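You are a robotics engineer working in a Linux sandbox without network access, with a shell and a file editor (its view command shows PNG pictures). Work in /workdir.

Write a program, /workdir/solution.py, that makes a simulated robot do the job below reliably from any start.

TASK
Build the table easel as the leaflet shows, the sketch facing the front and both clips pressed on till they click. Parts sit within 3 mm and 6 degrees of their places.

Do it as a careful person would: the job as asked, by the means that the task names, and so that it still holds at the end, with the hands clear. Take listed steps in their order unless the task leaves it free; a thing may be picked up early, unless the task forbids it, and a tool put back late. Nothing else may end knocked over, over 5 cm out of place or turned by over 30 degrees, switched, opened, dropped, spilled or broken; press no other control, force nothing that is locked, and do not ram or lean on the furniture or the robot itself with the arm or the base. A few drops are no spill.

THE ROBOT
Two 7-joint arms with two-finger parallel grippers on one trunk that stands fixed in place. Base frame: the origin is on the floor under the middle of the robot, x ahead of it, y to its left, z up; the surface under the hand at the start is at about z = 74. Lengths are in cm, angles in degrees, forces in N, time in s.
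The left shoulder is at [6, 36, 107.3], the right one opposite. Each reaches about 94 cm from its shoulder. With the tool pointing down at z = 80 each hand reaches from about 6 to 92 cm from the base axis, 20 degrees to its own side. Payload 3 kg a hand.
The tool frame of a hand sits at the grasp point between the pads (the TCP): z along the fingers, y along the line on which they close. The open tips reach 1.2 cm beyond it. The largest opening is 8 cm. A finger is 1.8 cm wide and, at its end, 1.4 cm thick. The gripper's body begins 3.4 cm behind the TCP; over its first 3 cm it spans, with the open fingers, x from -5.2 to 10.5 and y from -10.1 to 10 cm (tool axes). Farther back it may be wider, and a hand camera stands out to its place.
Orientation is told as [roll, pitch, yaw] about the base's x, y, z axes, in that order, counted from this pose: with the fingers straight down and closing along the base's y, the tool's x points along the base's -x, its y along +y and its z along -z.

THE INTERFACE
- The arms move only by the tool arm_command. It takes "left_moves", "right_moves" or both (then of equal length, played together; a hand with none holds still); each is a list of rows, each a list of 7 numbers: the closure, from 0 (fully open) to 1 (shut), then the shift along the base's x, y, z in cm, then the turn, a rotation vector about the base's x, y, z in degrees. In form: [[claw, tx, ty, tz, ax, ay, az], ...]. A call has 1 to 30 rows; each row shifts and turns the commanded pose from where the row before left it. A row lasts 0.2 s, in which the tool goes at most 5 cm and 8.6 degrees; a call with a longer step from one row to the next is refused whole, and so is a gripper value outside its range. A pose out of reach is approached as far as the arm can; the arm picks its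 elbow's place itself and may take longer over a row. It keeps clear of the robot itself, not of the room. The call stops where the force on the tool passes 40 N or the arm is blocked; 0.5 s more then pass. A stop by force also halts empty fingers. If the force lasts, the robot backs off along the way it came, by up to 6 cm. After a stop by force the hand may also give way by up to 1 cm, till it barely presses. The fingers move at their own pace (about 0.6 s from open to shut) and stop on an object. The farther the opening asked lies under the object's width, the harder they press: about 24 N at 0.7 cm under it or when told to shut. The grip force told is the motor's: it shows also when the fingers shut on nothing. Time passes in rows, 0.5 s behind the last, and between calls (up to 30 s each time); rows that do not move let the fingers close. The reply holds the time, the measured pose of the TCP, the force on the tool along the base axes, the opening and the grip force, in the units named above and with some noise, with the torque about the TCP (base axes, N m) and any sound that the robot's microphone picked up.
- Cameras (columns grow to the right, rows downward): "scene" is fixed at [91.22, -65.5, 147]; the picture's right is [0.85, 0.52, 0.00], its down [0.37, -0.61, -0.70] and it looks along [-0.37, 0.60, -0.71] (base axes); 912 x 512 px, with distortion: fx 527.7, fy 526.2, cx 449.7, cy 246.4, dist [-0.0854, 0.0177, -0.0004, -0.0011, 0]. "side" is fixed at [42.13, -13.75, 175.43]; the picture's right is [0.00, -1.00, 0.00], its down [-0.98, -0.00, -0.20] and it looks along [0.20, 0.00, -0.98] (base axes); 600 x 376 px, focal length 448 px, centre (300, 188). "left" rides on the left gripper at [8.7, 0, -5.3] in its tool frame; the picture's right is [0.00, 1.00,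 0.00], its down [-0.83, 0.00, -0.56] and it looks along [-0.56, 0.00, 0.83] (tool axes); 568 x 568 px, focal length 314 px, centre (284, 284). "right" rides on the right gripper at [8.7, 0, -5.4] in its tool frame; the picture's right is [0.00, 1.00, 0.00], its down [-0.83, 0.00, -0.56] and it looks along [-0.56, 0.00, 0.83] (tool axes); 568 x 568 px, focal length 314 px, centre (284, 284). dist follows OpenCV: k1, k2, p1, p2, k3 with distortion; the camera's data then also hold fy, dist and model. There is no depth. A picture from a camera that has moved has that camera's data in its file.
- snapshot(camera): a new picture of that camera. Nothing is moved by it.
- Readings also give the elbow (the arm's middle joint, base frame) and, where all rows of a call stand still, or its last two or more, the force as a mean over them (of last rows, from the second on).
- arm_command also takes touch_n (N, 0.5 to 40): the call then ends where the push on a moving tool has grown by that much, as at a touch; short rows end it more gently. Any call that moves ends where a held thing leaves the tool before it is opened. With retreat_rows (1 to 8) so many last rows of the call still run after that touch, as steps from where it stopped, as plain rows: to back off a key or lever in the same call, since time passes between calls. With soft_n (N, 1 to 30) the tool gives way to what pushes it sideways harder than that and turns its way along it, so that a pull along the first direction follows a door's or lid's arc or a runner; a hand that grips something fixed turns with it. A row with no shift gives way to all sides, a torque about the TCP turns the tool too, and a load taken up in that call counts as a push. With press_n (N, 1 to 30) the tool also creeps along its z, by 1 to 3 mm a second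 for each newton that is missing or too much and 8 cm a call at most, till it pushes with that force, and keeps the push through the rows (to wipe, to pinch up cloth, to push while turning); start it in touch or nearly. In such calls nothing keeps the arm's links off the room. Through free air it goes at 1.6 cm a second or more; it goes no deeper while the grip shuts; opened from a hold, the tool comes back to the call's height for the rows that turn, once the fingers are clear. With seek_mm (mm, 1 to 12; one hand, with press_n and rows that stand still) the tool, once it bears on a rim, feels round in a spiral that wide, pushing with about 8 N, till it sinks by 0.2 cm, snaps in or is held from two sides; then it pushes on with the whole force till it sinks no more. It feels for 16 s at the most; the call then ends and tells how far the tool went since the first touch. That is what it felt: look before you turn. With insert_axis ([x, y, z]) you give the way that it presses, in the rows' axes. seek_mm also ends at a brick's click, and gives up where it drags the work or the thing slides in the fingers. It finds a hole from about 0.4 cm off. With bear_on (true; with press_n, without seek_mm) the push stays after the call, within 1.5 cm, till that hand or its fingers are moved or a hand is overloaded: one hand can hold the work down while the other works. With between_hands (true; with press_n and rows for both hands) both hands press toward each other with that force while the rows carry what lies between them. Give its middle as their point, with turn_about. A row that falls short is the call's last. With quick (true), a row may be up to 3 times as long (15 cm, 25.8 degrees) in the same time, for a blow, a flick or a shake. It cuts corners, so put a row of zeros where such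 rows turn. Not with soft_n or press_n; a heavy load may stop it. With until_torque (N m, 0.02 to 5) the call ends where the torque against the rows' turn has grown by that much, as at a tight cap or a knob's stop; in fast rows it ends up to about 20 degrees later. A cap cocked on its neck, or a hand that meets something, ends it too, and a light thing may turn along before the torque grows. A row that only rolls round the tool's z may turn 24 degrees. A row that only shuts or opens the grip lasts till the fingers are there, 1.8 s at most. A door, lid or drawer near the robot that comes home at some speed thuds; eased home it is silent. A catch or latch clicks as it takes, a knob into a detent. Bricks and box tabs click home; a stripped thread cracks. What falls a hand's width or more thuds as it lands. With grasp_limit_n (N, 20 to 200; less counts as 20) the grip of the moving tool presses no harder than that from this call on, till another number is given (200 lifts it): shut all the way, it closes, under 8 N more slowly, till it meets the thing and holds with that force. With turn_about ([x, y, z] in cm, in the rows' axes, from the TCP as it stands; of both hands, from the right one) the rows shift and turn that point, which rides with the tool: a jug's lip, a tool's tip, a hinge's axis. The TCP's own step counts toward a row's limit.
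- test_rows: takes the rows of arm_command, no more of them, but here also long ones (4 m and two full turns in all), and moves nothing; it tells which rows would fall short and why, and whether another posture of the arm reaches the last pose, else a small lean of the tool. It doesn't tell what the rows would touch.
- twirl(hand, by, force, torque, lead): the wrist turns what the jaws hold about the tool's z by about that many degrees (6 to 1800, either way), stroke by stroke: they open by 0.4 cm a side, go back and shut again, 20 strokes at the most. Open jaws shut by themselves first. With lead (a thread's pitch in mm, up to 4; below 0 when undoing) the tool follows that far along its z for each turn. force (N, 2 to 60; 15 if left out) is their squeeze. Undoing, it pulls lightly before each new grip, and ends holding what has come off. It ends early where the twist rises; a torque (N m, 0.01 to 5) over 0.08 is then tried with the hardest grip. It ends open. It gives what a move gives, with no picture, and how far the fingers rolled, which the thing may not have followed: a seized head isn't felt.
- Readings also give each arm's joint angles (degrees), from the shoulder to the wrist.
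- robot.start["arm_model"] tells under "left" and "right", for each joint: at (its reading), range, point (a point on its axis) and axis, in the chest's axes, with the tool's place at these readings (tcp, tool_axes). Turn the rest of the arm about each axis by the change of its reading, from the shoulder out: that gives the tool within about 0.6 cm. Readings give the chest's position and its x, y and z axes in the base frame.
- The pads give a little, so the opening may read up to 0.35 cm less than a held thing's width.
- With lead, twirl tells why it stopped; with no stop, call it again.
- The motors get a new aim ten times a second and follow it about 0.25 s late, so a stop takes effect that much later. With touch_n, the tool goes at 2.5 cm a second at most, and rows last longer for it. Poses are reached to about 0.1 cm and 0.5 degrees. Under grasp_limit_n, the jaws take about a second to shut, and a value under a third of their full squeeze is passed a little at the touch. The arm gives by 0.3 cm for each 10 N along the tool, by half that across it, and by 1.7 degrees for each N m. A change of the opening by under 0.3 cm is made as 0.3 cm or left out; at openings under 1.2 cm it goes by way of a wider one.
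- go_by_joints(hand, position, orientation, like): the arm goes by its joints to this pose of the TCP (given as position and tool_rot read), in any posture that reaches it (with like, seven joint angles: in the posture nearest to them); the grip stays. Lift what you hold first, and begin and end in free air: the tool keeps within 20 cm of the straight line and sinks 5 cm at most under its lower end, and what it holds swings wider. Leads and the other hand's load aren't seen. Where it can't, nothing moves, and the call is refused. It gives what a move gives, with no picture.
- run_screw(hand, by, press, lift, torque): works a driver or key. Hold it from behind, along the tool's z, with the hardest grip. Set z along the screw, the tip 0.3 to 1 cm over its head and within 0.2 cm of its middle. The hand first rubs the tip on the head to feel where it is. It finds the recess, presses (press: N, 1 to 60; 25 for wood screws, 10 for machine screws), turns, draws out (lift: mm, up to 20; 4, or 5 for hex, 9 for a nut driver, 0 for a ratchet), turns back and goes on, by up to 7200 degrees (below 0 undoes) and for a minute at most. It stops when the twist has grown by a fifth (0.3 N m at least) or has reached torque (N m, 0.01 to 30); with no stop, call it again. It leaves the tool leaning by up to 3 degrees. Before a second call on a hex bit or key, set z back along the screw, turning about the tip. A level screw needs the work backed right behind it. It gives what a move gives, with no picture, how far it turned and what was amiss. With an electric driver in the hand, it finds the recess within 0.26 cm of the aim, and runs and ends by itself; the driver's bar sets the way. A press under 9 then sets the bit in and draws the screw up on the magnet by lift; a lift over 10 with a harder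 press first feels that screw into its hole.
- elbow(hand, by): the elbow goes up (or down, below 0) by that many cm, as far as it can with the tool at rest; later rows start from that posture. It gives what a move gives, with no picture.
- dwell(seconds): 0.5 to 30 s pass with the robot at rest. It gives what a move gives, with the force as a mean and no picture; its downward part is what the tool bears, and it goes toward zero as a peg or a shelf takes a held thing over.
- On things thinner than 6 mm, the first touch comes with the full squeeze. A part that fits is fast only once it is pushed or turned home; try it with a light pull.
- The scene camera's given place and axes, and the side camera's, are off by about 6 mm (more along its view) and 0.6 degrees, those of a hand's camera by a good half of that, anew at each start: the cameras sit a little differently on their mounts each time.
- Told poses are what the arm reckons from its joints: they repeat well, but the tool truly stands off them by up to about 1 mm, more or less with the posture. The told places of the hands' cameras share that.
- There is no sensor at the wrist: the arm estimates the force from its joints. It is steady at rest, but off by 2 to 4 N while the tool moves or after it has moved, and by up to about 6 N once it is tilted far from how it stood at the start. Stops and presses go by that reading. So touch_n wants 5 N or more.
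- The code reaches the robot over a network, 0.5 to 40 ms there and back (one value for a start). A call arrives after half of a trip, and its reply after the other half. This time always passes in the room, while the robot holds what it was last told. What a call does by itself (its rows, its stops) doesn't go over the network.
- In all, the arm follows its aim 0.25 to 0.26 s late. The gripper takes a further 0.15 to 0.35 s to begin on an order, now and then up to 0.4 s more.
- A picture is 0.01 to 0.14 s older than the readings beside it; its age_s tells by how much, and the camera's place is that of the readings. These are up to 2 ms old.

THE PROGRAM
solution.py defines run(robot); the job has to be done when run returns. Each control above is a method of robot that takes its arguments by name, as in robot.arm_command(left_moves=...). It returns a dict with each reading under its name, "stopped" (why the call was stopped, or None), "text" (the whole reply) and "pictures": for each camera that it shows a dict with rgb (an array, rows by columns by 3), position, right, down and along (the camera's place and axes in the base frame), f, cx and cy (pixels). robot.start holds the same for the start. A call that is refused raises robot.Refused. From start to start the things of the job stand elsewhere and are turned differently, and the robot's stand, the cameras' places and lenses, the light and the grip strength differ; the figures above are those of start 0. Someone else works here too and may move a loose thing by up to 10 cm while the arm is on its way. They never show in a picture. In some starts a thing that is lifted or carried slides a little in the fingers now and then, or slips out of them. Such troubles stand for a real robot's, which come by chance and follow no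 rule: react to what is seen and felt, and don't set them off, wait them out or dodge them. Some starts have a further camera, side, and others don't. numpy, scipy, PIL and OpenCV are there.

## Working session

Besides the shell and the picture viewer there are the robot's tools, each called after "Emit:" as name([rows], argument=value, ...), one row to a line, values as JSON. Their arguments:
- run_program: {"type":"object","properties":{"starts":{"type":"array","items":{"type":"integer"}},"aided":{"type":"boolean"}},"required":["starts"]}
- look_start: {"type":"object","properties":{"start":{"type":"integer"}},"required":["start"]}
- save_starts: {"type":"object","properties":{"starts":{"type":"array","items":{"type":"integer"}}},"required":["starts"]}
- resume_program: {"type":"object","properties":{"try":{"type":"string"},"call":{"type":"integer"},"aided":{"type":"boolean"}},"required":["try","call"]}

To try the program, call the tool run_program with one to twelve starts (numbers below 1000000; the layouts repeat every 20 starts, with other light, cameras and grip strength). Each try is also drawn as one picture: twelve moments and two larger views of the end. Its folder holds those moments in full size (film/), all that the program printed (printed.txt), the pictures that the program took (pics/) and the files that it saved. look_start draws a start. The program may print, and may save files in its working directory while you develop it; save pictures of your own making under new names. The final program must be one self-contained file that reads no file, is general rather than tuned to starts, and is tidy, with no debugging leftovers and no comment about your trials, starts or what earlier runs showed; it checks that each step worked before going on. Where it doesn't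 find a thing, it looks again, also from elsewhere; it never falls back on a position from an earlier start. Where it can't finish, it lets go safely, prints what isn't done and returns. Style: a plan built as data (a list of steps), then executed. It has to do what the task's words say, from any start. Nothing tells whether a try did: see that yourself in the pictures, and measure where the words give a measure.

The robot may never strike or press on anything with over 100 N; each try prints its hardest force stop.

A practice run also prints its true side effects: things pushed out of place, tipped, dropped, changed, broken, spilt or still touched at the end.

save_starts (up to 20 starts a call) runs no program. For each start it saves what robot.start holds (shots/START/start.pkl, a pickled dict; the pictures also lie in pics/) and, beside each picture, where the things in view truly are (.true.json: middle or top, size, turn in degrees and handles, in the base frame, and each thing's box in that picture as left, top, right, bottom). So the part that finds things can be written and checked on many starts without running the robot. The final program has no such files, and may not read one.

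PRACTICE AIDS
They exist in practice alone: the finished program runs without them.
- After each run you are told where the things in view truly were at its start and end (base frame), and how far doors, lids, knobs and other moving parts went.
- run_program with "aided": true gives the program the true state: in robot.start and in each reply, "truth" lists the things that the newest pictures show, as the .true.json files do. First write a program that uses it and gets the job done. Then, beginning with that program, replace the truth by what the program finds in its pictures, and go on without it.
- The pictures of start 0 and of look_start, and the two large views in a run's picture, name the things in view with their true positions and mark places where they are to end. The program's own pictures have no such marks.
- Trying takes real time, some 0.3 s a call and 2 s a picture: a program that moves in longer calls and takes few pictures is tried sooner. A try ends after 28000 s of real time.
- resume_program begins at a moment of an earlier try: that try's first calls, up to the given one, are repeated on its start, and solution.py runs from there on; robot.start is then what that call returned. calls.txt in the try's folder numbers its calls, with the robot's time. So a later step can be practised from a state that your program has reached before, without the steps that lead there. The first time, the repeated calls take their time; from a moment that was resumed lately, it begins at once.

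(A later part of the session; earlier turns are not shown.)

```bash
cd /workdir; cat src/f_arm.py src/g_room.py
```

```text
# ---------------------------------------------------------------------------- arms

WIDEST = 8.0
EASY_POSTURE = np.array([10.0, 10.0, 0.0, 115.0, 0.0, 55.0, -45.0])


class Trouble(Exception):
    """A step did not go as planned."""


def reading_pose(reading, name):
    axes = Rotation.from_euler("xyz", reading[name + "_tool_rot"], degrees=True).as_matrix()
    return pose(reading[name + "_position"], axes @ TOOL_DOWN)


def between(a, b, part):
    """The pose that lies this part of the way from a to b."""
    spin = Rotation.from_matrix(b[:3, :3] @ a[:3, :3].T).as_rotvec()
    return pose(a[:3, 3] + part * (b[:3, 3] - a[:3, 3]), Rotation.from_rotvec(part * spin).as_matrix() @ a[:3, :3])


def divided(path, cm, degrees):
    """The path after its first pose, in steps no longer than these."""
    steps = []
    for a, b in zip(path, path[1:]):
        far, angle = difference(a, b)
        count = int(max(far / cm, angle / degrees)) + 1
        steps += [between(a, b, (i + 1) / count) for i in range(count)]
    return steps


class Chain:
    """The joints of one arm. Works on many postures at once."""

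    def __init__(self, model, chest):
        self.at = np.array(model["at"])
        self.low, self.high = np.array(model["range"]).T
        self.points = apply(chest, model["point"])
        self.axes = unit(np.array(model["axis"]) @ chest[:3, :3].T)
        self.tool = chest @ pose(model["tcp"], Rotation.from_matrix(np.transpose(model["tool_axes"])).as_matrix())

    def forward(self, postures):
        """Tool poses, and a point and the axis of every joint."""
        angles = np.radians(postures - self.at)
        frame = np.tile(np.eye(4), (len(angles), 1, 1))
        points, axes = [], []
        for angle, point, axis in zip(angles.T, self.points, self.axes):
            points.append(frame[:, :3, :3] @ point + frame[:, :3, 3])
            axes.append(frame[:, :3, :3] @ axis)
            joint = np.tile(np.eye(4), (len(angles), 1, 1))
            joint[:, :3, :3] = Rotation.from_rotvec(angle[:, None] * axis).as_matrix()
            joint[:, :3, 3] = point - joint[:, :3, :3] @ point
            frame = frame @ joint
        return frame @ self.tool, np.stack(points, 1), np.stack(axes, 1)

    def solve(self, targets, seeds=None, margin=7.0):
        """Postures with the elbow up for these tool poses, and which of them are reached."""
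        targets = np.asarray(targets)
        low, high = self.low + margin, self.high - margin
        low[3] = 38.0
        postures = self.guess(targets) if seeds is None else np.array(seeds, float)
        for step in range(40):
            postures = np.clip(postures, low, high)
            tools, points, axes = self.forward(postures)
            spin = Rotation.from_matrix(targets[:, :3, :3] @ tools[:, :3, :3].transpose(0, 2, 1)).as_rotvec()
            miss = np.c_[targets[:, :3, 3] - tools[:, :3, 3], 25 * spin]
            size = np.linalg.norm(miss, axis=1)
            if size.max() < 0.02 and step > 3:
                break
            slopes = np.concatenate([np.cross(axes, tools[:, None, :3, 3] - points), 25 * axes], axis=2)
            drift = np.radians(EASY_POSTURE - postures) * (0, 0, 0.2, 0, 0, 0, 0) * (step < 25)
            wanted = miss * np.minimum(1, 15 / (size + 1e-9))[:, None] - np.einsum("nj,njk->nk", drift, slopes)
            normal = slopes.transpose(0, 2, 1) @ slopes + 3 * np.eye(6)
            postures = postures + np.degrees(drift + (slopes @ np.linalg.solve(normal, wanted[:, :, None]))[:, :, 0])
        return postures, size < 0.15

    def guess(self, targets):
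        """The easy posture, swung toward each target and with the hand rolled to suit it."""
        postures = np.tile(EASY_POSTURE, (len(targets), 1))
        way = targets[:, :3, 3] - 20 * targets[:, :3, 2] - self.points[0]
        postures[:, 0] = np.degrees(np.arctan2(way[:, 1], way[:, 0])) * np.sign(self.axes[0, 2])
        tools, _, axes = self.forward(postures)
        spin = Rotation.from_matrix(targets[:, :3, :3] @ tools[:, :3, :3].transpose(0, 2, 1)).as_quat()
        roll = 2 * np.degrees(np.arctan2((spin[:, :3] * axes[:, 6]).sum(1), spin[:, 3]))
        postures[:, 6] += (roll + 180) % 360 - 180
        return postures


class Hand:
    """One arm with its gripper and camera."""

    def __init__(self, robot, name, readings):
        self.robot, self.name, self.readings = robot, name, readings
        chest = pose(readings["chest position"], np.transpose(readings["chest axes"]))
        self.chain = Chain(readings["arm_model"][name], chest)
        self.outward = np.sign(self.chain.points[0, 1])
        picture = robot.snapshot(camera=name)["pictures"][name]
        self.told_mount = inverse(self.tool) @ camera_pose(picture)
        self.mount = self.told_mount.copy()
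        self.closure = max(0.0, 1 - self.gap / WIDEST)
        self.aim = self.tool
        self.partner = self.table_shade = None
        self.clicked = False

    @property
    def tool(self):
        return reading_pose(self.readings, self.name)

    @property
    def gap(self):
        return self.readings[self.name + "_finger_gap"]

    @property
    def posture(self):
        return np.array(self.readings[self.name + "_joint angles"])

    @property
    def force(self):
        return np.array(self.readings[self.name + "_wrist_force"])

    def call(self, control, **arguments):
        try:
            reply = getattr(self.robot, control)(**arguments)
        except self.robot.Refused as refusal:
            raise Trouble(f"the robot refused a call: {refusal}") from refusal
        self.readings.update(reply)
        self.clicked |= any(sound in str(reply.get("heard")) for sound in ("snap", "click"))
        if "heard" in reply:
            note("heard", reply["heard"])
        return reply

    def rows(self, path):
        rows = []
        for a, b in zip([self.aim] + path, path):
            spin = Rotation.from_matrix(b[:3, :3] @ a[:3, :3].T).as_rotvec(degrees=True)
            rows.append([float(v) for v in (self.closure, *(b[:3, 3] - a[:3, 3]), *spin)])
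        return rows

    def move(self, *waypoints, pace=4.5, settle=0, **options):
        """Goes through these tool poses; tells whether a touch, if one was to be felt for, ended the move."""
        rows = self.rows(divided([self.aim, *waypoints], pace, 8.0) + [waypoints[-1]] * settle)
        for first in range(0, len(rows), 30):
            reply = self.call("arm_command", **{self.name + "_moves": rows[first:first + 30]}, **options)
            if reply["stopped"]:
                break
        far, angle = difference(waypoints[-1], self.tool)
        self.aim = between(waypoints[-1], self.tool, 1 if reply["stopped"] or far > 0.4 or angle > 1.5 else 0.25)
        if reply["stopped"] and ("touch_n" not in options or "left the tool" in reply["stopped"]):
            raise Trouble(reply["stopped"])
        return bool(reply["stopped"])

    def creep(self, goal, touch_n=7):
        """A short, slow move that also makes up for what the arm has fallen short so far."""
        self.aim = self.tool
        return self.move(goal, pace=0.15, settle=1, touch_n=touch_n)

    def stay(self, rows=1, **options):
        reply = self.call("arm_command", **{self.name + "_moves": [[float(self.closure)] + [0.0] * 6] * rows}, **options)
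        if options or reply["stopped"]:
            self.aim = self.tool
        return reply

    def open_to(self, gap):
        self.closure = float(np.clip(1 - gap / WIDEST, 0, 1))
        return self.stay()

    def look(self):
        return View(self.robot.snapshot(camera=self.name)["pictures"][self.name], self)

    def tool_for_camera(self, position, pitch, yaw):
        """The tool pose with the camera at this place; at pitch 34 it looks straight down."""
        axes = turn(Z, yaw) @ turn(Y, pitch) @ TOOL_DOWN
        return pose(np.asarray(position, float) - axes @ self.mount[:3, 3], axes)


# ---------------------------------------------------------------------------- keeping clear

GRIPPER_POINTS = GRIPPER.outline(1.0)
BALL = 6.5
ROOMY = 1.5


def arm_balls(chain, posture):
    """The middles of balls that cover the wrist and the forearm."""
    (tool,), (points,), (axes,) = chain.forward(posture[None])
    wrist, forearm = points[4], unit(points[3] - points[4])
    spots = [wrist + along * forearm + across * axes[5] for along in (0, 9) for across in (-5, 0, 5)]
    return np.array(spots + [wrist + 18 * forearm, wrist + 27 * forearm, points[3], apply(tool, -20 * Z)])


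def arm_points(chain, posture, tool, gap):
    """Points over a whole arm, for the other one to keep clear of."""
    ball = BALL * unit(Solid([block((-1, 1), (-1, 1), (-1, 1))]).skin(0.5)[0])
    return np.vstack([apply(tool, GRIPPER_POINTS), apply(tool, fingers(round(gap, 1)).corners),
                      *(middle + ball for middle in arm_balls(chain, posture))])


class Room:
    """What a hand and its load must keep clear of: the table, the wall and a cloud of points."""

    def __init__(self, points, wall):
        self.points, self.wall = points, wall

    def plus(self, *clouds):
        return Room(np.vstack([self.points, *clouds]), self.wall)

    def clearance(self, solid, frame, enough=3.0):
        """The distance of a solid at this pose from everything, as far as it is less than enough."""
        corners = apply(frame, solid.corners)
        near = self.points
        for axis, low, high in zip((2, 1, 0), corners.min(0)[::-1] - enough, corners.max(0)[::-1] + enough):
            near = near[(near[:, axis] > low) & (near[:, axis] < high)]
        return min(corners[:, 2].min() - TABLE, self.wall - 1.5 - corners[:, 0].max(),
                   solid.distance(apply(inverse(frame), near)).min(initial=enough))

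    def arm_clearance(self, chain, posture):
        balls = arm_balls(chain, posture)
        near = self.points[self.points[:, 2] > balls[:, 2].min() - BALL - 3]
        nearest = cdist(balls, near).min() if len(near) else np.inf
        return min(nearest, balls[:, 2].min() - TABLE, self.wall - balls[:, 0].max()) - BALL

    def spare(self, tool, gap, load=None):
        """The clearances of the gripper's body, the fingers and the load: a solid and its pose in the tool."""
        return np.array([self.clearance(GRIPPER, tool), self.clearance(fingers(round(gap, 1)), tool),
                         self.clearance(load[0], tool @ load[1]) if load else 3])

    def way_out(self, tool, legs, gap, load=None):
        """Follows legs, each a direction and a length, and goes on along the last until there is room.

        Gives the cost of the way's narrowness and the poses at its bends and its end.
        """
        tightest, path = np.full(3, np.inf), []
        for direction, length in legs:
            last = len(path) == len(legs) - 1
            for far in np.arange(0, 24, 1.5) if last else np.arange(0, length, 1.5):
                spare = self.spare(shifted(tool, far * direction), gap, load)
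                tightest = np.minimum(tightest, spare)
                if (tightest < (0.3, 0.12, -0.2)).any():
                    return np.inf, None
                if last and far >= length and spare.min() >= ROOMY:
                    cost = np.maximum((ROOMY, 0.45, -1) - tightest, 0) ** 2 @ (0.6, 6, 0)
                    return cost, path + [shifted(tool, far * direction)]
            tool = shifted(tool, length * direction)
            path.append(tool)
        return np.inf, None

    def route(self, hand, goal, gap, load=None):
        """Tool poses along the lowest way to a goal that keeps clear, or None."""
        chain, start = hand.chain, hand.tool
        (last,), (reached,) = chain.solve([goal])
        if not reached:
            return None
        at_ends = [self.spare(end, gap, load) - 0.4 for end in (start, goal)]
        heights = (0, *np.arange(min(start[2, 3], goal[2, 3]) + 4, 130, 4))
        for margin, height in itertools.product((2.5, 1.0), heights):
            raised = [shifted(end, Z * max(height - end[2, 3], 0)) for end in (start, goal)]
            corners = [hand.posture, *chain.solve(raised, [hand.posture, last])[0], last]
            postures = np.vstack([np.linspace(a, b, int(np.abs(b - a).max() / 2) + 2)[1:]
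                                  for a, b in zip(corners, corners[1:])])
            tools = chain.forward(postures)[0]
            needed = np.minimum(margin, np.minimum(*(
                spare + 0.1 * np.linalg.norm(tools[:, :3, 3] - end[:3, 3], axis=1)[:, None]
                for spare, end in zip(at_ends, (start, goal)))))
            if all((self.spare(tool, gap, load) >= least).all() and self.arm_clearance(chain, posture) > 0
                   for tool, posture, least in zip(tools, postures, needed)):
                return thinned([start, *tools[:-1], goal])
        return None


def thinned(path):
    """As few of a path's poses as leave each step within one row."""
    kept = [path[0]]
    for here, after in zip(path[1:], path[2:]):
        far, angle = difference(kept[-1], after)
        if far > 4.2 or angle > 7.8:
            kept.append(here)
    return kept[1:] + [path[-1]]
```

```bash
cd /workdir; cat src/h_grips.py src/i_bench.py
```

```text
# ---------------------------------------------------------------------------- choosing a grip

# The tool's pose in the part's frame once it is held, and while the fingers close on it.
Grip = namedtuple("Grip", "tool closing width cost")

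# Where each part can be pinched: the point between the pads, the line on which they close, the width, a cost.
PINCHES = {
    SIDE: [((0, 0.7, 12.3), X, 0.9, 0)],
    RAIL: [((x, 0, z), Y, 0.9, 0.3 * abs(x) + cost) for x in (0, -0.6, 0.6, -3, 3, -7.5, 7.5)
           for z, cost in ((1.8, 0), (2.6, 0.4))]
    + [((x, y, 1.4), Z, 2.8, 1 + 0.1 * abs(x)) for x in (0, -4.3, 4.3, -7.3, 7.3) for y in (-0.95, 0.95)],
    LEDGE: [((x, 0, z), Y, 2.9, 0.1 * abs(x) + z - 1.5) for x in (0, -4, 4, -8.3, 8.3, -8.8, 8.8) for z in (1.5, 1.8)],
    BOARD: [((x, 0, z), Y, 0.6, 0.2 * abs(x) + z - 13.3) for x in (0, -2.5, 2.5, -8.3, 8.3) for z in (13.3, 14.1)],
    CLIP: [((x, 0, 2.0), Y, 1.3, 3 * abs(x)) for x in (0, -0.4, 0.4)]
    + [((0, y, 2.0), X, 3.0, 2) for y in (-1.0, 1.0)],
    CUP: [(x * np.cross(across, Z) + z * Z, across, 3.6, 0.3 * abs(x) + cost) for across in (X, Y)
          for x in (0, -1.1, 1.1) for z, cost in ((4.6, 0), (5.3, 0.3), (6.0, 0.8))]
    + [(y * across + 5.2 * Z, across, 0.25, 2) for across in (X, Y) for y in (-1.675, 1.675)],
}
# A light bar that stands close to something may be taken askew: it tips into line with the pads.
SKEWS = {RAIL: (0, -15, 15), LEDGE: (0, -12, 12)}


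@functools.cache
def grips(kind):
    """All grips on a part: each pinch from every direction, with the camera to either side."""
    found = []
    for (point, across, width, cost), skew in itertools.product(PINCHES[kind], SKEWS.get(kind, (0,))):
        for way, degrees in itertools.product((across, -across), np.arange(0, 360, 7.5)):
            along = turn(across, degrees) @ (Y if across is Z else -Z)
            axes = np.c_[np.cross(way, along), way, along]
            if not skew or (across is Y and along[2] < -0.8):
                found.append(Grip(pose(point, axes), pose(point, turn(X, skew) @ axes), width, cost + abs(skew) / 5))
    return found


def lean(tool):
    return np.degrees(np.arccos(np.clip(-tool[..., 2, 2], -1, 1)))


def strain(hand, tools, most_lean=62):
    """Postures for these tool poses and what each costs; out of reach costs without end."""
    tools = np.asarray(tools)
    postures, costs = np.zeros((len(tools), 7)), np.full(len(tools), np.inf)
    upright = lean(tools) < most_lean
    if upright.any():
        found, reached = hand.chain.solve(tools[upright])
        room = np.minimum(found - hand.chain.low, hand.chain.high - found).min(1)
        cost = (lean(tools[upright]) / 35) ** 2 + (np.maximum(25 - room, 0) / 12) ** 2
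        cost += (np.maximum(60 - found[:, 3], 0) / 15) ** 2 + (np.maximum(np.abs(found[:, 4]) - 40, 0) / 50) ** 2
        cost += np.maximum(-hand.outward * tools[upright, 1, 3], 0) / 25
        postures[upright], costs[upright] = found, np.where(reached, cost, np.inf)
    return postures, costs


def cheapest(options, extra_cost, count=1, limit=14.0):
    """The best of some (cost, option) pairs, with a further cost that is worked out only where it can matter."""
    best = []
    for cost, option in sorted(options, key=lambda entry: entry[0]):
        if cost >= limit:
            break
        cost += extra_cost(option)
        if cost < limit:
            best = sorted(best + [(cost, option)], key=lambda entry: entry[0])[:count]
            limit = best[-1][0] if len(best) == count else limit
    return best


class Site:
    """A pose from which a part is taken or to which it is put, with the ways to it for a hand.

    The part comes out of it along `out`, and is free once it has gone as far as `depth`.
    """

    def __init__(self, kind, frame, room, out=Z, depth=1.5, taking=False):
        self.kind, self.frame, self.room, self.out, self.depth, self.taking = kind, frame, room, out, depth, taking
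        self.known = {}

    def tool(self, grip):
        return self.frame @ (grip.closing if self.taking else grip.tool)

    def gap(self, grip):
        return grip.width + (1.6 if self.taking else 1.0)

    def strains(self, hand, some):
        return strain(hand, np.reshape([self.tool(grip) for grip in some], (-1, 4, 4)))[1]

    def within_reach(self, hand):
        """The grips that this hand can have here, as far as its joints go, and their costs."""
        some = grips(self.kind)
        costs = self.strains(hand, some) + [grip.cost for grip in some]
        return [grip for grip, cost in zip(some, costs) if cost < np.inf], costs[costs < np.inf]

    def remembered(self, topic, grip, work_out):
        key = topic, self.tool(grip).tobytes()
            self.known[key] = work_out(self.tool(grip))

    def empty_way(self, grip):
        """The cost and the poses of the open hand's way out, which is also its way in."""
        def work_out(tool):
            part = apply(self.frame, self.kind.outline)
            if not self.taking:
                part = part[GRIPPER.distance(apply(inverse(tool), part)) > ROOMY]
            return self.room.plus(part).way_out(tool, [(-tool[:3, 2], 6)], self.gap(grip))
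        return self.remembered("empty", grip, work_out)

    def loaded_way(self, grip):
        """The same for the hand with the part in it."""
        load, free = (self.kind.solid, inverse(grip.tool)), (self.out, self.depth + 0.4)
        return self.remembered("loaded", grip, lambda tool: min(
            (self.room.way_out(tool, [free, (way, 1.5)], grip.width, load) for way in (self.out, -tool[:3, 2])),
            key=lambda found: found[0]))

    def cost(self, hand, grip, loaded=True):
        """What the narrowness here costs with this grip; without end if the hand or its arm has no room."""
        cost, path = self.empty_way(grip)
        if path and loaded:
            more, lifting = self.loaded_way(grip)
            cost, path = cost + more, lifting and path + lifting

        def arm_follows(tool):
            postures, reached = hand.chain.solve([tool, *path])
            return (reached.all() and np.ptp(postures, axis=0).max() < 90
                    and min(self.room.arm_clearance(hand.chain, posture) for posture in postures) > 1)
        return cost if path and self.remembered(hand.name, grip, arm_follows) else np.inf


class InHand:
    """Takes the place of the site that a part comes from, when a hand holds it already."""

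    def __init__(self, thing, room):
        self.kind, self.room, self.hand = thing.kind, room, thing.hand
        self.grips = [thing.grip._replace(tool=inverse(thing.frame))]
        far, angle = difference(thing.grip.tool, self.grips[0].tool)
        self.grips += [thing.grip] * int(far < 0.4 and angle < 5)

    def within_reach(self, hand):
        some = self.grips if hand is self.hand else []
        return some, 3.0 * np.arange(len(some))

    def cost(self, hand, grip):
        return 0.0


# ---------------------------------------------------------------------------- planning a move

# A hand with this grip brings the part to a site. There the other hand may take it over, with the onward grip.
Move = namedtuple("Move", "hand grip site onward", defaults=[None])

# Balls that cover a gripper, as middle and radius, and places at which the two hands can meet.
GRIPPER_BALLS = np.array([(0, y, -7, 4.0) for y in (-7.5, -4, 0, 4, 7.5)] + [(0, y, -1.5, 1.8) for y in (-2, 2)]
                         + [(0, 0, z, 6.5) for z in (-15, -22)] + [(9.2, 0, -6.4, 3.0), (-3.5, 0, -6.4, 2.8)])
HANDS_APART = 2.0
MEETING_PLACES = list(itertools.product((44, 52, 60), (-12, 0, 12), (92, 99, 106)))


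def shortlist(hands, site, count):
    """The cheapest hands and grips for one site alone."""
    options = [(cost, (hand, grip)) for hand in hands for grip, cost in zip(*site.within_reach(hand))]
    return cheapest(options, lambda option: site.cost(*option), count)


def direct(hands, source, targets):
    """The cheapest move that brings a part straight to one of the targets."""
    options = []
    for hand in hands:
        some, costs = source.within_reach(hand)
        options += [(cost, Move(hand, grip, target)) for target in targets
                    for grip, cost in zip(some, costs + target.strains(hand, some))]

    def narrowness(move):
        if move.site.empty_way(move.grip)[0] == np.inf:
            return np.inf
        return source.cost(move.hand, move.grip) + move.site.cost(move.hand, move.grip)
    return cheapest(options, narrowness)


def by_way_of(hands, source, targets, spots):
    """The cheapest move to a spot on the table from which another grip leads to one of the targets."""
    firsts = shortlist(hands, source, 25)
    seconds = [entry for target in targets for entry in shortlist(hands, target, 5)]
    if not (firsts and seconds and spots):
        return []
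    ups = [Site(spot.kind, spot.frame, spot.room, depth=spot.depth, taking=True) for spot in spots]
    putting, taking = (np.array([cost + strain(hand, [site.tool(grip) for site in sites])[1]
                                 for cost, (hand, grip) in holds]) for holds, sites in ((firsts, spots), (seconds, ups)))
    least = putting.min(0) + taking.min(0)
    moves = {}

    def narrowness(i):
        down = cheapest(zip(putting[:, i], (hold for _, hold in firsts)), lambda hold: spots[i].cost(*hold))
        up = down and cheapest(zip(taking[:, i], (hold for _, hold in seconds)), lambda hold: ups[i].cost(*hold))
        moves[i] = down and Move(*down[0][1], spots[i])
        return down[0][0] + up[0][0] - least[i] if up else np.inf
    return [(cost, moves[i]) for cost, i in cheapest(zip(least, range(len(spots))), narrowness, limit=24)]


def from_hand_to_hand(hands, source, targets):
    """The cheapest move to the other hand, which takes the part with a grip that leads to one of the targets."""
    options = []
    for (giver, taker), target in itertools.product((hands, hands[::-1]), targets):
        (givings, here), (takings, there) = source.within_reach(giver), target.within_reach(taker)
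        if givings and takings:
            theirs = np.array([apply(grip.tool, GRIPPER_BALLS[:, :3]) for grip in takings])
            radii = GRIPPER_BALLS[:, 3]
            for giving, cost in zip(givings, here):
                gaps = cdist(theirs.reshape(-1, 3), apply(giving.tool, GRIPPER_BALLS[:, :3])) - radii
                gaps = (gaps.min(1).reshape(len(takings), -1) - radii).min(1)
                costs = cost + there + np.maximum(6 - gaps, 0) ** 2 / 4
                options += [(costs[i], (giver, giving, taker, takings[i], target))
                            for i in np.flatnonzero((gaps > HANDS_APART) & (costs < 16))]

    def narrowness(option):
        giver, giving, taker, taking, target = option
        return np.inf if source.cost(giver, giving) == np.inf else source.cost(giver, giving) + target.cost(taker, taking)
    found = []
    for cost, (giver, giving, taker, taking, _) in cheapest(options, narrowness, count=10, limit=20):
        found += [(cost + more, Move(giver, giving, site, taking))
                  for more, site in meeting(source, giver, giving, taker, taking)]
    return sorted(found, key=lambda entry: entry[0])[:1]


def meeting(source, giver, giving, taker, taking):
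    """The best site in the air for a handover: both tools lean alike, each to the side of its own arm."""
    up = -unit(giving.tool[:3, 2] + taking.tool[:3, 2])
    across = apply(giving.tool, -20 * Z) - apply(taking.tool, -20 * Z)
    across = unit(across - up * (across @ up)) * giver.outward
    middle = (giving.tool[:3, 3] + taking.tool[:3, 3]) / 2
    frames = [pose(place, turn(Z, yaw) @ [np.cross(across, up), across, up]) @ pose(-middle)
              for place in MEETING_PLACES for yaw in range(-60, 61, 15)]
    (givers, here), (takers, there) = (strain(hand, [frame @ grip.tool for frame in frames], most_lean=75)
                                       for hand, grip in ((giver, giving), (taker, taking)))

    def narrowness(i):
        cost = Site(source.kind, frames[i], source.room, depth=0).cost(giver, giving)
        for hand, grip, other, theirs, posture in ((taker, taking, giver, giving, givers[i]),
                                                   (giver, giving, taker, taking, takers[i])):
            room = source.room.plus(arm_points(other.chain, posture, frames[i] @ theirs.tool, theirs.width + 1.0))
            cost += Site(source.kind, frames[i], room, taking=hand is taker).cost(hand, grip, loaded=False)
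        return cost
    costs = here + there + [(frame[2, 3] - TABLE) / 20 for frame in frames]
    return [(cost, Site(source.kind, frames[i], source.room, depth=0))
            for cost, i in cheapest(zip(costs, range(len(frames))), narrowness, limit=20)]


def lookouts(hand, room, hiders, points, blind):
    """The best tool poses from which a free hand sees these points, looking across the direction `blind`."""
    angles = list(itertools.product(range(0, 360, 15), (110, 125, 140), range(0, 360, 45)))
    cameras = [(far, pose(points.mean(0) - far * axes[:, 2], axes @ turn(X, aside)))
               for axes in Rotation.from_euler("ZXZ", angles, degrees=True).as_matrix()
               for far in (22, 27, 33, 40) for aside in (8, -20)]
    tools = np.array([camera for _, camera in cameras]) @ inverse(hand.mount)
    sights = unit(points.mean(0) - np.array([camera[:3, 3] for _, camera in cameras]))
    postures, costs = strain(hand, tools)
    costs = 0.3 * costs + [(far / 20) ** 2 for far, _ in cameras] + 6 * (sights @ blind) ** 2 + 2 * sights[:, 2] ** 2

    def hindrance(i):
        if room.spare(tools[i], WIDEST).min() < 3 or room.arm_clearance(hand.chain, postures[i]) < 3.5:
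            return np.inf
        seen_from = inverse(cameras[i][1])
        solids = [(solid, seen_from @ frame) for solid, frame in hiders + [(fingers(WIDEST), tools[i])]]
        return 7 * (first_hit(solids, apply(seen_from, points)) < 0.99).mean()
    return [tools[i] for _, i in cheapest(zip(costs, range(len(tools))), hindrance, count=3)]


# ---------------------------------------------------------------------------- the bench

KIT = {BASE: 1, RACK: 1, HOLDER: 1, SIDE: 2, BOARD: 1, CLIP: 2, LEDGE: 1, RAIL: 2, CUP: 1}
# Camera places for the left hand, with pitch and yaw; the right hand's are their mirror images.
LOOKOUTS = [((40, 26, 119), 24, 0), ((60, 24, 119), 24, 0), ((56, 32, 115), 12, -85), ((54, 14, 115), 15, 65)]
MORE_LOOKOUTS = [((34, 18, 116), 34, -35), ((70, 17, 118), 8, 0), ((48, 42, 117), 22, -45)]
CONFIRMED, CERTAIN = 0.5, 0.62
ABOUT_TURN = pose(axes=turn(Z, 180))


class Bench:
    """The table, what is known of the things on it, and the two hands that look at them."""

    def __init__(self, robot):
        readings = dict(robot.start)
        self.hands = [Hand(robot, name, readings) for name in ("left", "right")]
        self.hands[0].partner, self.hands[1].partner = reversed(self.hands)
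        self.things, self.seated, self.pressed_on = [], {}, set()
        self.backdrop, self.wall, self.bare = np.zeros((0, 3)), np.inf, np.zeros((0, 2))

    def all_of(self, kind):
        return [thing for thing in self.things if thing.kind is kind]

    @property
    def base(self):
        if not self.all_of(BASE):
            raise Trouble("the base is not to be seen")
        return self.all_of(BASE)[0]

    def held(self, hand):
        return next((thing for thing in self.things if thing.hand is hand), None)

    # ---- moving about

    def room(self, *without):
        clouds = [apply(t.pose, t.kind.outline) for t in self.things if t not in without]
        return Room(np.vstack([self.backdrop, *clouds]), self.wall)

    def with_arm(self, room, hand):
        return room.plus(arm_points(hand.chain, hand.posture, hand.tool, hand.gap))

    def travel(self, hand, goal):
        thing = self.held(hand)
        room = self.with_arm(self.room(thing), hand.partner)
        gap = hand.gap if thing else max(hand.gap, WIDEST * (1 - hand.closure))
        route = room.route(hand, goal, gap, thing and (thing.kind.solid, thing.frame))
        if route is None:
            raise Trouble(f"there is no clear way for the {hand.name} hand")
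        hand.move(*route, settle=1)
        if difference(hand.tool, goal)[0] > 1:
            raise Trouble(f"the {hand.name} hand fell short")

    def park(self, hand):
        goal = pose((36, 56 * hand.outward, 113), TOOL_DOWN)
        if difference(hand.tool, goal)[0] > 3:
            self.travel(hand, goal)

    # ---- looking

    def survey(self):
        """Looks the table over from above, adjusts the cameras and finds everything."""
        for hand in self.hands:
            hand.move(shifted(hand.tool, Z * (113 - hand.tool[2, 3])))
        views = self.look_round(LOOKOUTS)
        for hand in self.hands:
            hand.table_shade = table_shade([view for view in views if view.hand is hand])
        hints = self.take_stock(views, self.hands)
        self.backdrop, self.wall, self.bare = Chart(views, self.things).backdrop()
        self.search(views, hints, self.hands)
        unknowns = {thing: at_rest(thing, 0.15, 1) for thing in self.things}
        unknowns.update({hand: mount_error(hand, 0.2, 0.2) for hand in self.hands})
        unknowns.update({view: Unknown(np.eye(4), 0.04, 0.05) for view in views})
        Fit(views, unknowns, self.things).refine(((6, 2.5), (4, 1.5), (4, 1.2))).commit()
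        self.sort_out()

    def review(self, place=None):
        """Looks the table over again, closely at one place, and brings what is known of it up to date."""
        views = self.look_at(place) if place is not None else []
        for hand in self.hands:
            self.park(hand)
        views += self.look_round(LOOKOUTS)
        if self.all_of(BASE) and not self.measure_easel(views, roughly=True):
            self.forget(self.base, *self.seated.values())
        standing = [thing for thing in self.things if thing.hand is None]
        support = Fit(views, {thing: at_rest(thing, 0.05, 0.5) for thing in standing}, self.things).refine().support()
        note("review", *((t.kind.name, support[t]) for t in support))
        self.forget(*(thing for thing, (share, count) in support.items() if share < 0.6 and count > 20))
        self.search(views, self.take_stock(views))
        self.sort_out()
        for step in PLAN:
            if step.name in self.seated:
                thing, seat = self.seated[step.name], self.base.pose @ step.seat
                note("  seated", step.name, to_twist(inverse(seat) @ thing.pose @ nearest_twin(step.kind, thing.pose, seat)) * (1, 1, 1, 57.3, 57.3, 57.3))
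        if not any(map(self.held, self.hands)):
            self.bare = Chart(views, self.things).backdrop()[2]

    def forget(self, *things):
        self.things = [thing for thing in self.things if thing not in things]
        self.seated = {name: thing for name, thing in self.seated.items() if thing not in things}

    def sort_out(self):
        """Works out which parts are in their seats."""
        self.seated = {}
        for step in PLAN if self.all_of(BASE) else ():
            for thing in self.all_of(step.kind):
                if thing.hand is None and self.sits(thing, step) and (not step.press or step.name in self.pressed_on):
                    self.seated[step.name] = thing

    def sits(self, thing, step):
        """Whether a part is right down in its seat. It may lean there, as the rails will set a side upright."""
        seat = self.seat(step)
        miss = inverse(seat) @ thing.pose @ nearest_twin(step.kind, thing.pose, seat)
        feet = apply(miss, np.outer(step.notches, X)) - np.outer(step.notches, X)
        return bool((np.abs(feet) < (0.3, 0.3, 0.2)).all()) and difference(miss, np.eye(4))[1] < 5.5

    def look_round(self, lookouts):
        views, free = [], [hand for hand in self.hands if not self.held(hand)]
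        for (x, y, z), pitch, yaw in lookouts:
            for hand in free:
                hand.move(hand.tool_for_camera((x, y * hand.outward, z), pitch, yaw * hand.outward))
            views += [hand.look() for hand in free]
        return views

    def look_at(self, place):
        """Close pictures of one place, from as many sides as a free hand can get to."""
        views = []
        for hand in sorted(self.hands, key=lambda hand: -hand.outward * place[1]):
            if not self.held(hand) and len(views) < 2:
                self.park(hand.partner)
                for pitch, yaw in ((30, 0), (5, -70), (0, 0), (5, 70)):
                    along = (turn(Z, yaw) @ turn(Y, pitch) @ TOOL_DOWN @ hand.mount[:3, :3])[:, 2]
                    camera = (*place[:2], TABLE + 2) - 36 * along
                    with contextlib.suppress(Trouble):
                        self.travel(hand, hand.tool_for_camera(camera, pitch, yaw))
                        views.append(hand.look())
                self.park(hand)
        return views

    def missing(self):
        return [kind for kind, count in KIT.items() for _ in range(count - len(self.all_of(kind)))]

    def search(self, views, hints, hands=()):
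        """Takes more pictures while something is missing: from elsewhere, and of what looked most like it."""
        for close in (True, False, True):
            if self.missing() and (hints or not close):
                for hand in self.hands:
                    self.park(hand)
                views += sum(map(self.look_at, hints[:2]), []) if close else self.look_round(MORE_LOOKOUTS)
                hints = self.take_stock(views, hands)

    def take_stock(self, views, hands=()):
        """Looks in these pictures for all that is missing; gives the places where something is in doubt."""
        hints = []
        for kind in self.missing():
            load = [(rider, seat) for rider, seat in STORED.get(kind, ()) if rider is not RAIL and not self.seated]
            adjusted, best = hands if kind is BASE else (), (0.0, None)
            for guesses, askew in self.guesses(kind, views):
                best = max(best, recognise(kind, guesses, views, self.things, load, adjusted, askew),
                           key=lambda found: found[0])
                note("seeking", kind.name, len(guesses), askew, best[0])
                if best[0] > CERTAIN or (best[0] > CONFIRMED and kind not in PINCHES):
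                    break
            if best[0] > CONFIRMED:
                self.things.append(best[1].commit().things[0])
                note("found", kind.name, best[0], self.things[-1].middle(), self.things[-1].pose[2, :3])
            elif best[1]:
                hints.append(best[1].things[0].middle())
        return hints

    def guesses(self, kind, views):
        """Lists of poses to try, the likeliest first: the part's usual places, the table, and on top of things."""
        seats = [stand.pose @ seat for stand in self.things for stored, seat in STORED.get(stand.kind, ())
                 if stored is kind]
        seats += [seat @ ABOUT_TURN for seat in seats if len(kind.twins) == 1]
        seats += [self.base.pose @ step.seat for step in PLAN if step.kind is kind and self.all_of(BASE)]
        yield [seat for seat in seats if not crowded(Thing(kind, seat), self.all_of(kind), 0.3)], False
        chart, ways = Chart(views, self.things), resting(kind)
        yield chart.guesses(kind, ways[:1], [TABLE], 8) + chart.guesses(kind, ways[1:] * (kind in PINCHES), [TABLE], 6), False
        if kind in PINCHES:
            yield chart.guesses(kind, ways, [TABLE + 1.1, TABLE + 2.0], 8), True

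    def relocate(self, thing, view):
        """Corrects a part's pose from a close picture; tells whether it is still there."""
        fit = Fit([view], {thing: at_rest(thing, 0.5, 3)}, self.things)
        share, count = fit.search(pixels_for(1.5, thing, [view])).refine().support()[thing]
        note("relocate", thing.kind.name, fit.colouring(thing), share, count, fit.twists()[:3], np.degrees(fit.twists()[3:]))
        there = share * count / (count + 4) > 0.55 and fit.colouring(thing) > 0.35
        if there:
            fit.commit()
        return there

    def refit(self, thing, views, slight, *large):
        """Adjusts a part's pose slightly, or by much if that explains the pictures clearly better.

        Gives the share of its edges that the pictures then confirm.
        """
        best = Fit(views, {thing: slight}, self.things).refine()
        share, count = best.support()[thing]
        for unknown in large:
            fit = Fit(views, {thing: unknown}, self.things).search(36).refine()
            if fit.support()[thing][0] > share + 0.04 + 2 / (count + 1):
                note("refit", thing.kind.name, share, fit.support()[thing], fit.twists()[:3], np.degrees(fit.twists()[3:]))
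                best, (share, count) = fit, fit.support()[thing]
            if share > 0.78:
                break
        best.commit()
        return share

    def measure_easel(self, views, held=None, roughly=False):
        """Corrects the poses of the base, the parts on it and a part in a hand; tells whether the easel is there.

        All pictures but the first may be a little out, as the two arms don't reckon quite alike.
        """
        base, riders = self.base, dict.fromkeys(self.seated.values(), self.base)
        if roughly:
            Fit(views, {base: at_rest(base, 0.5, 1.6)}, self.things, riders).search(20).commit()
        unknowns = {step.name: step for step in PLAN}
        unknowns = {part: in_seat(part, base.pose @ unknowns[name].seat) for name, part in self.seated.items()}
        unknowns.update({view: Unknown(view.hand.mount, 0.08, 0.12) for view in views[1:]})
        unknowns.update({base: at_rest(base, 0.12, 0.4)} | ({held: in_fingers(held, 0.1, 1)} if held else {}))
        fit = Fit(views, unknowns, self.things, riders).refine(((9, 3.5), (5, 2), (4, 1.2)))
        support = fit.support()
        note("measure", *(f"{t.kind.name[:2]} {support[t][0]:.2f}/{support[t][1]}" for t in support),
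             *(unknowns[v].twist[:3] for v in views[1:2]))
        fit.commit()
        shares, counts = np.transpose([support[thing] for thing in support if thing is not held])
        return shares @ counts > CONFIRMED * counts.sum()

    def bearings(self, step):
        """The points at which a part touches others in its seat: as planned, and as those parts truly stand."""
        points, planned, actual = apply(self.base.pose @ step.seat, step.kind.outline), [], []
        earlier = itertools.takewhile(lambda other: other is not step, PLAN)
        bearers = [(self.base.pose @ done.seat, self.seated[done.name]) for done in earlier if done.name in self.seated]
        for place, bearer in [(self.base.pose, self.base), *bearers]:
            planned.append(points[bearer.kind.solid.distance(apply(inverse(place), points)) < 0.3])
            actual.append(apply(bearer.pose @ nearest_twin(bearer.kind, bearer.pose, place) @ inverse(place), planned[-1]))
        return np.vstack(planned), np.vstack(actual)

    def seat(self, step):
        """Where a part has to go: its place in the plan, moved as the parts that bear it are."""
        planned, actual = self.bearings(step)
        if not len(planned):
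            return self.base.pose @ step.seat
        spin = Rotation.align_vectors(actual - actual.mean(0), planned - planned.mean(0))[0].as_matrix()
        return pose(actual.mean(0), spin) @ pose(-planned.mean(0)) @ self.base.pose @ step.seat

    def spots(self, thing):
        """Sites on the bare table at which a part could be set down upright."""
        room, bare = self.room(thing), cKDTree(self.bare)
        tall = cKDTree(room.points[room.points[:, 2] > TABLE + 3, :2])
        middles = sorted(self.bare[::23], key=lambda at: 0.15 * np.linalg.norm(at - (55, 0)) - min(tall.query(at)[0], 18))
        chosen, spots = [], []
        for middle in middles:
            if len(spots) < 200 and all(np.linalg.norm(middle - other) > 6 for other in chosen):
                frames = [pose((*middle, TABLE), turn(Z, yaw)) @ resting(thing.kind)[0]
                          for yaw in range(0, 360 // len(thing.kind.twins), 22)]
                rim = block(*zip(thing.kind.solid.low - 1.5, thing.kind.solid.high + 1.5))
                frames = [frame for frame in frames
                          if bare.query(apply(frame, np.vstack([rim, thing.kind.skin[::9]]))[:, :2])[0].max() < CELL
                          and room.clearance(thing.kind.solid, shifted(frame, Z)) > 0.99]
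                chosen += [middle] * bool(frames)
                spots += frames
        return [Site(thing.kind, spot, room, depth=0.5) for spot in spots]
```

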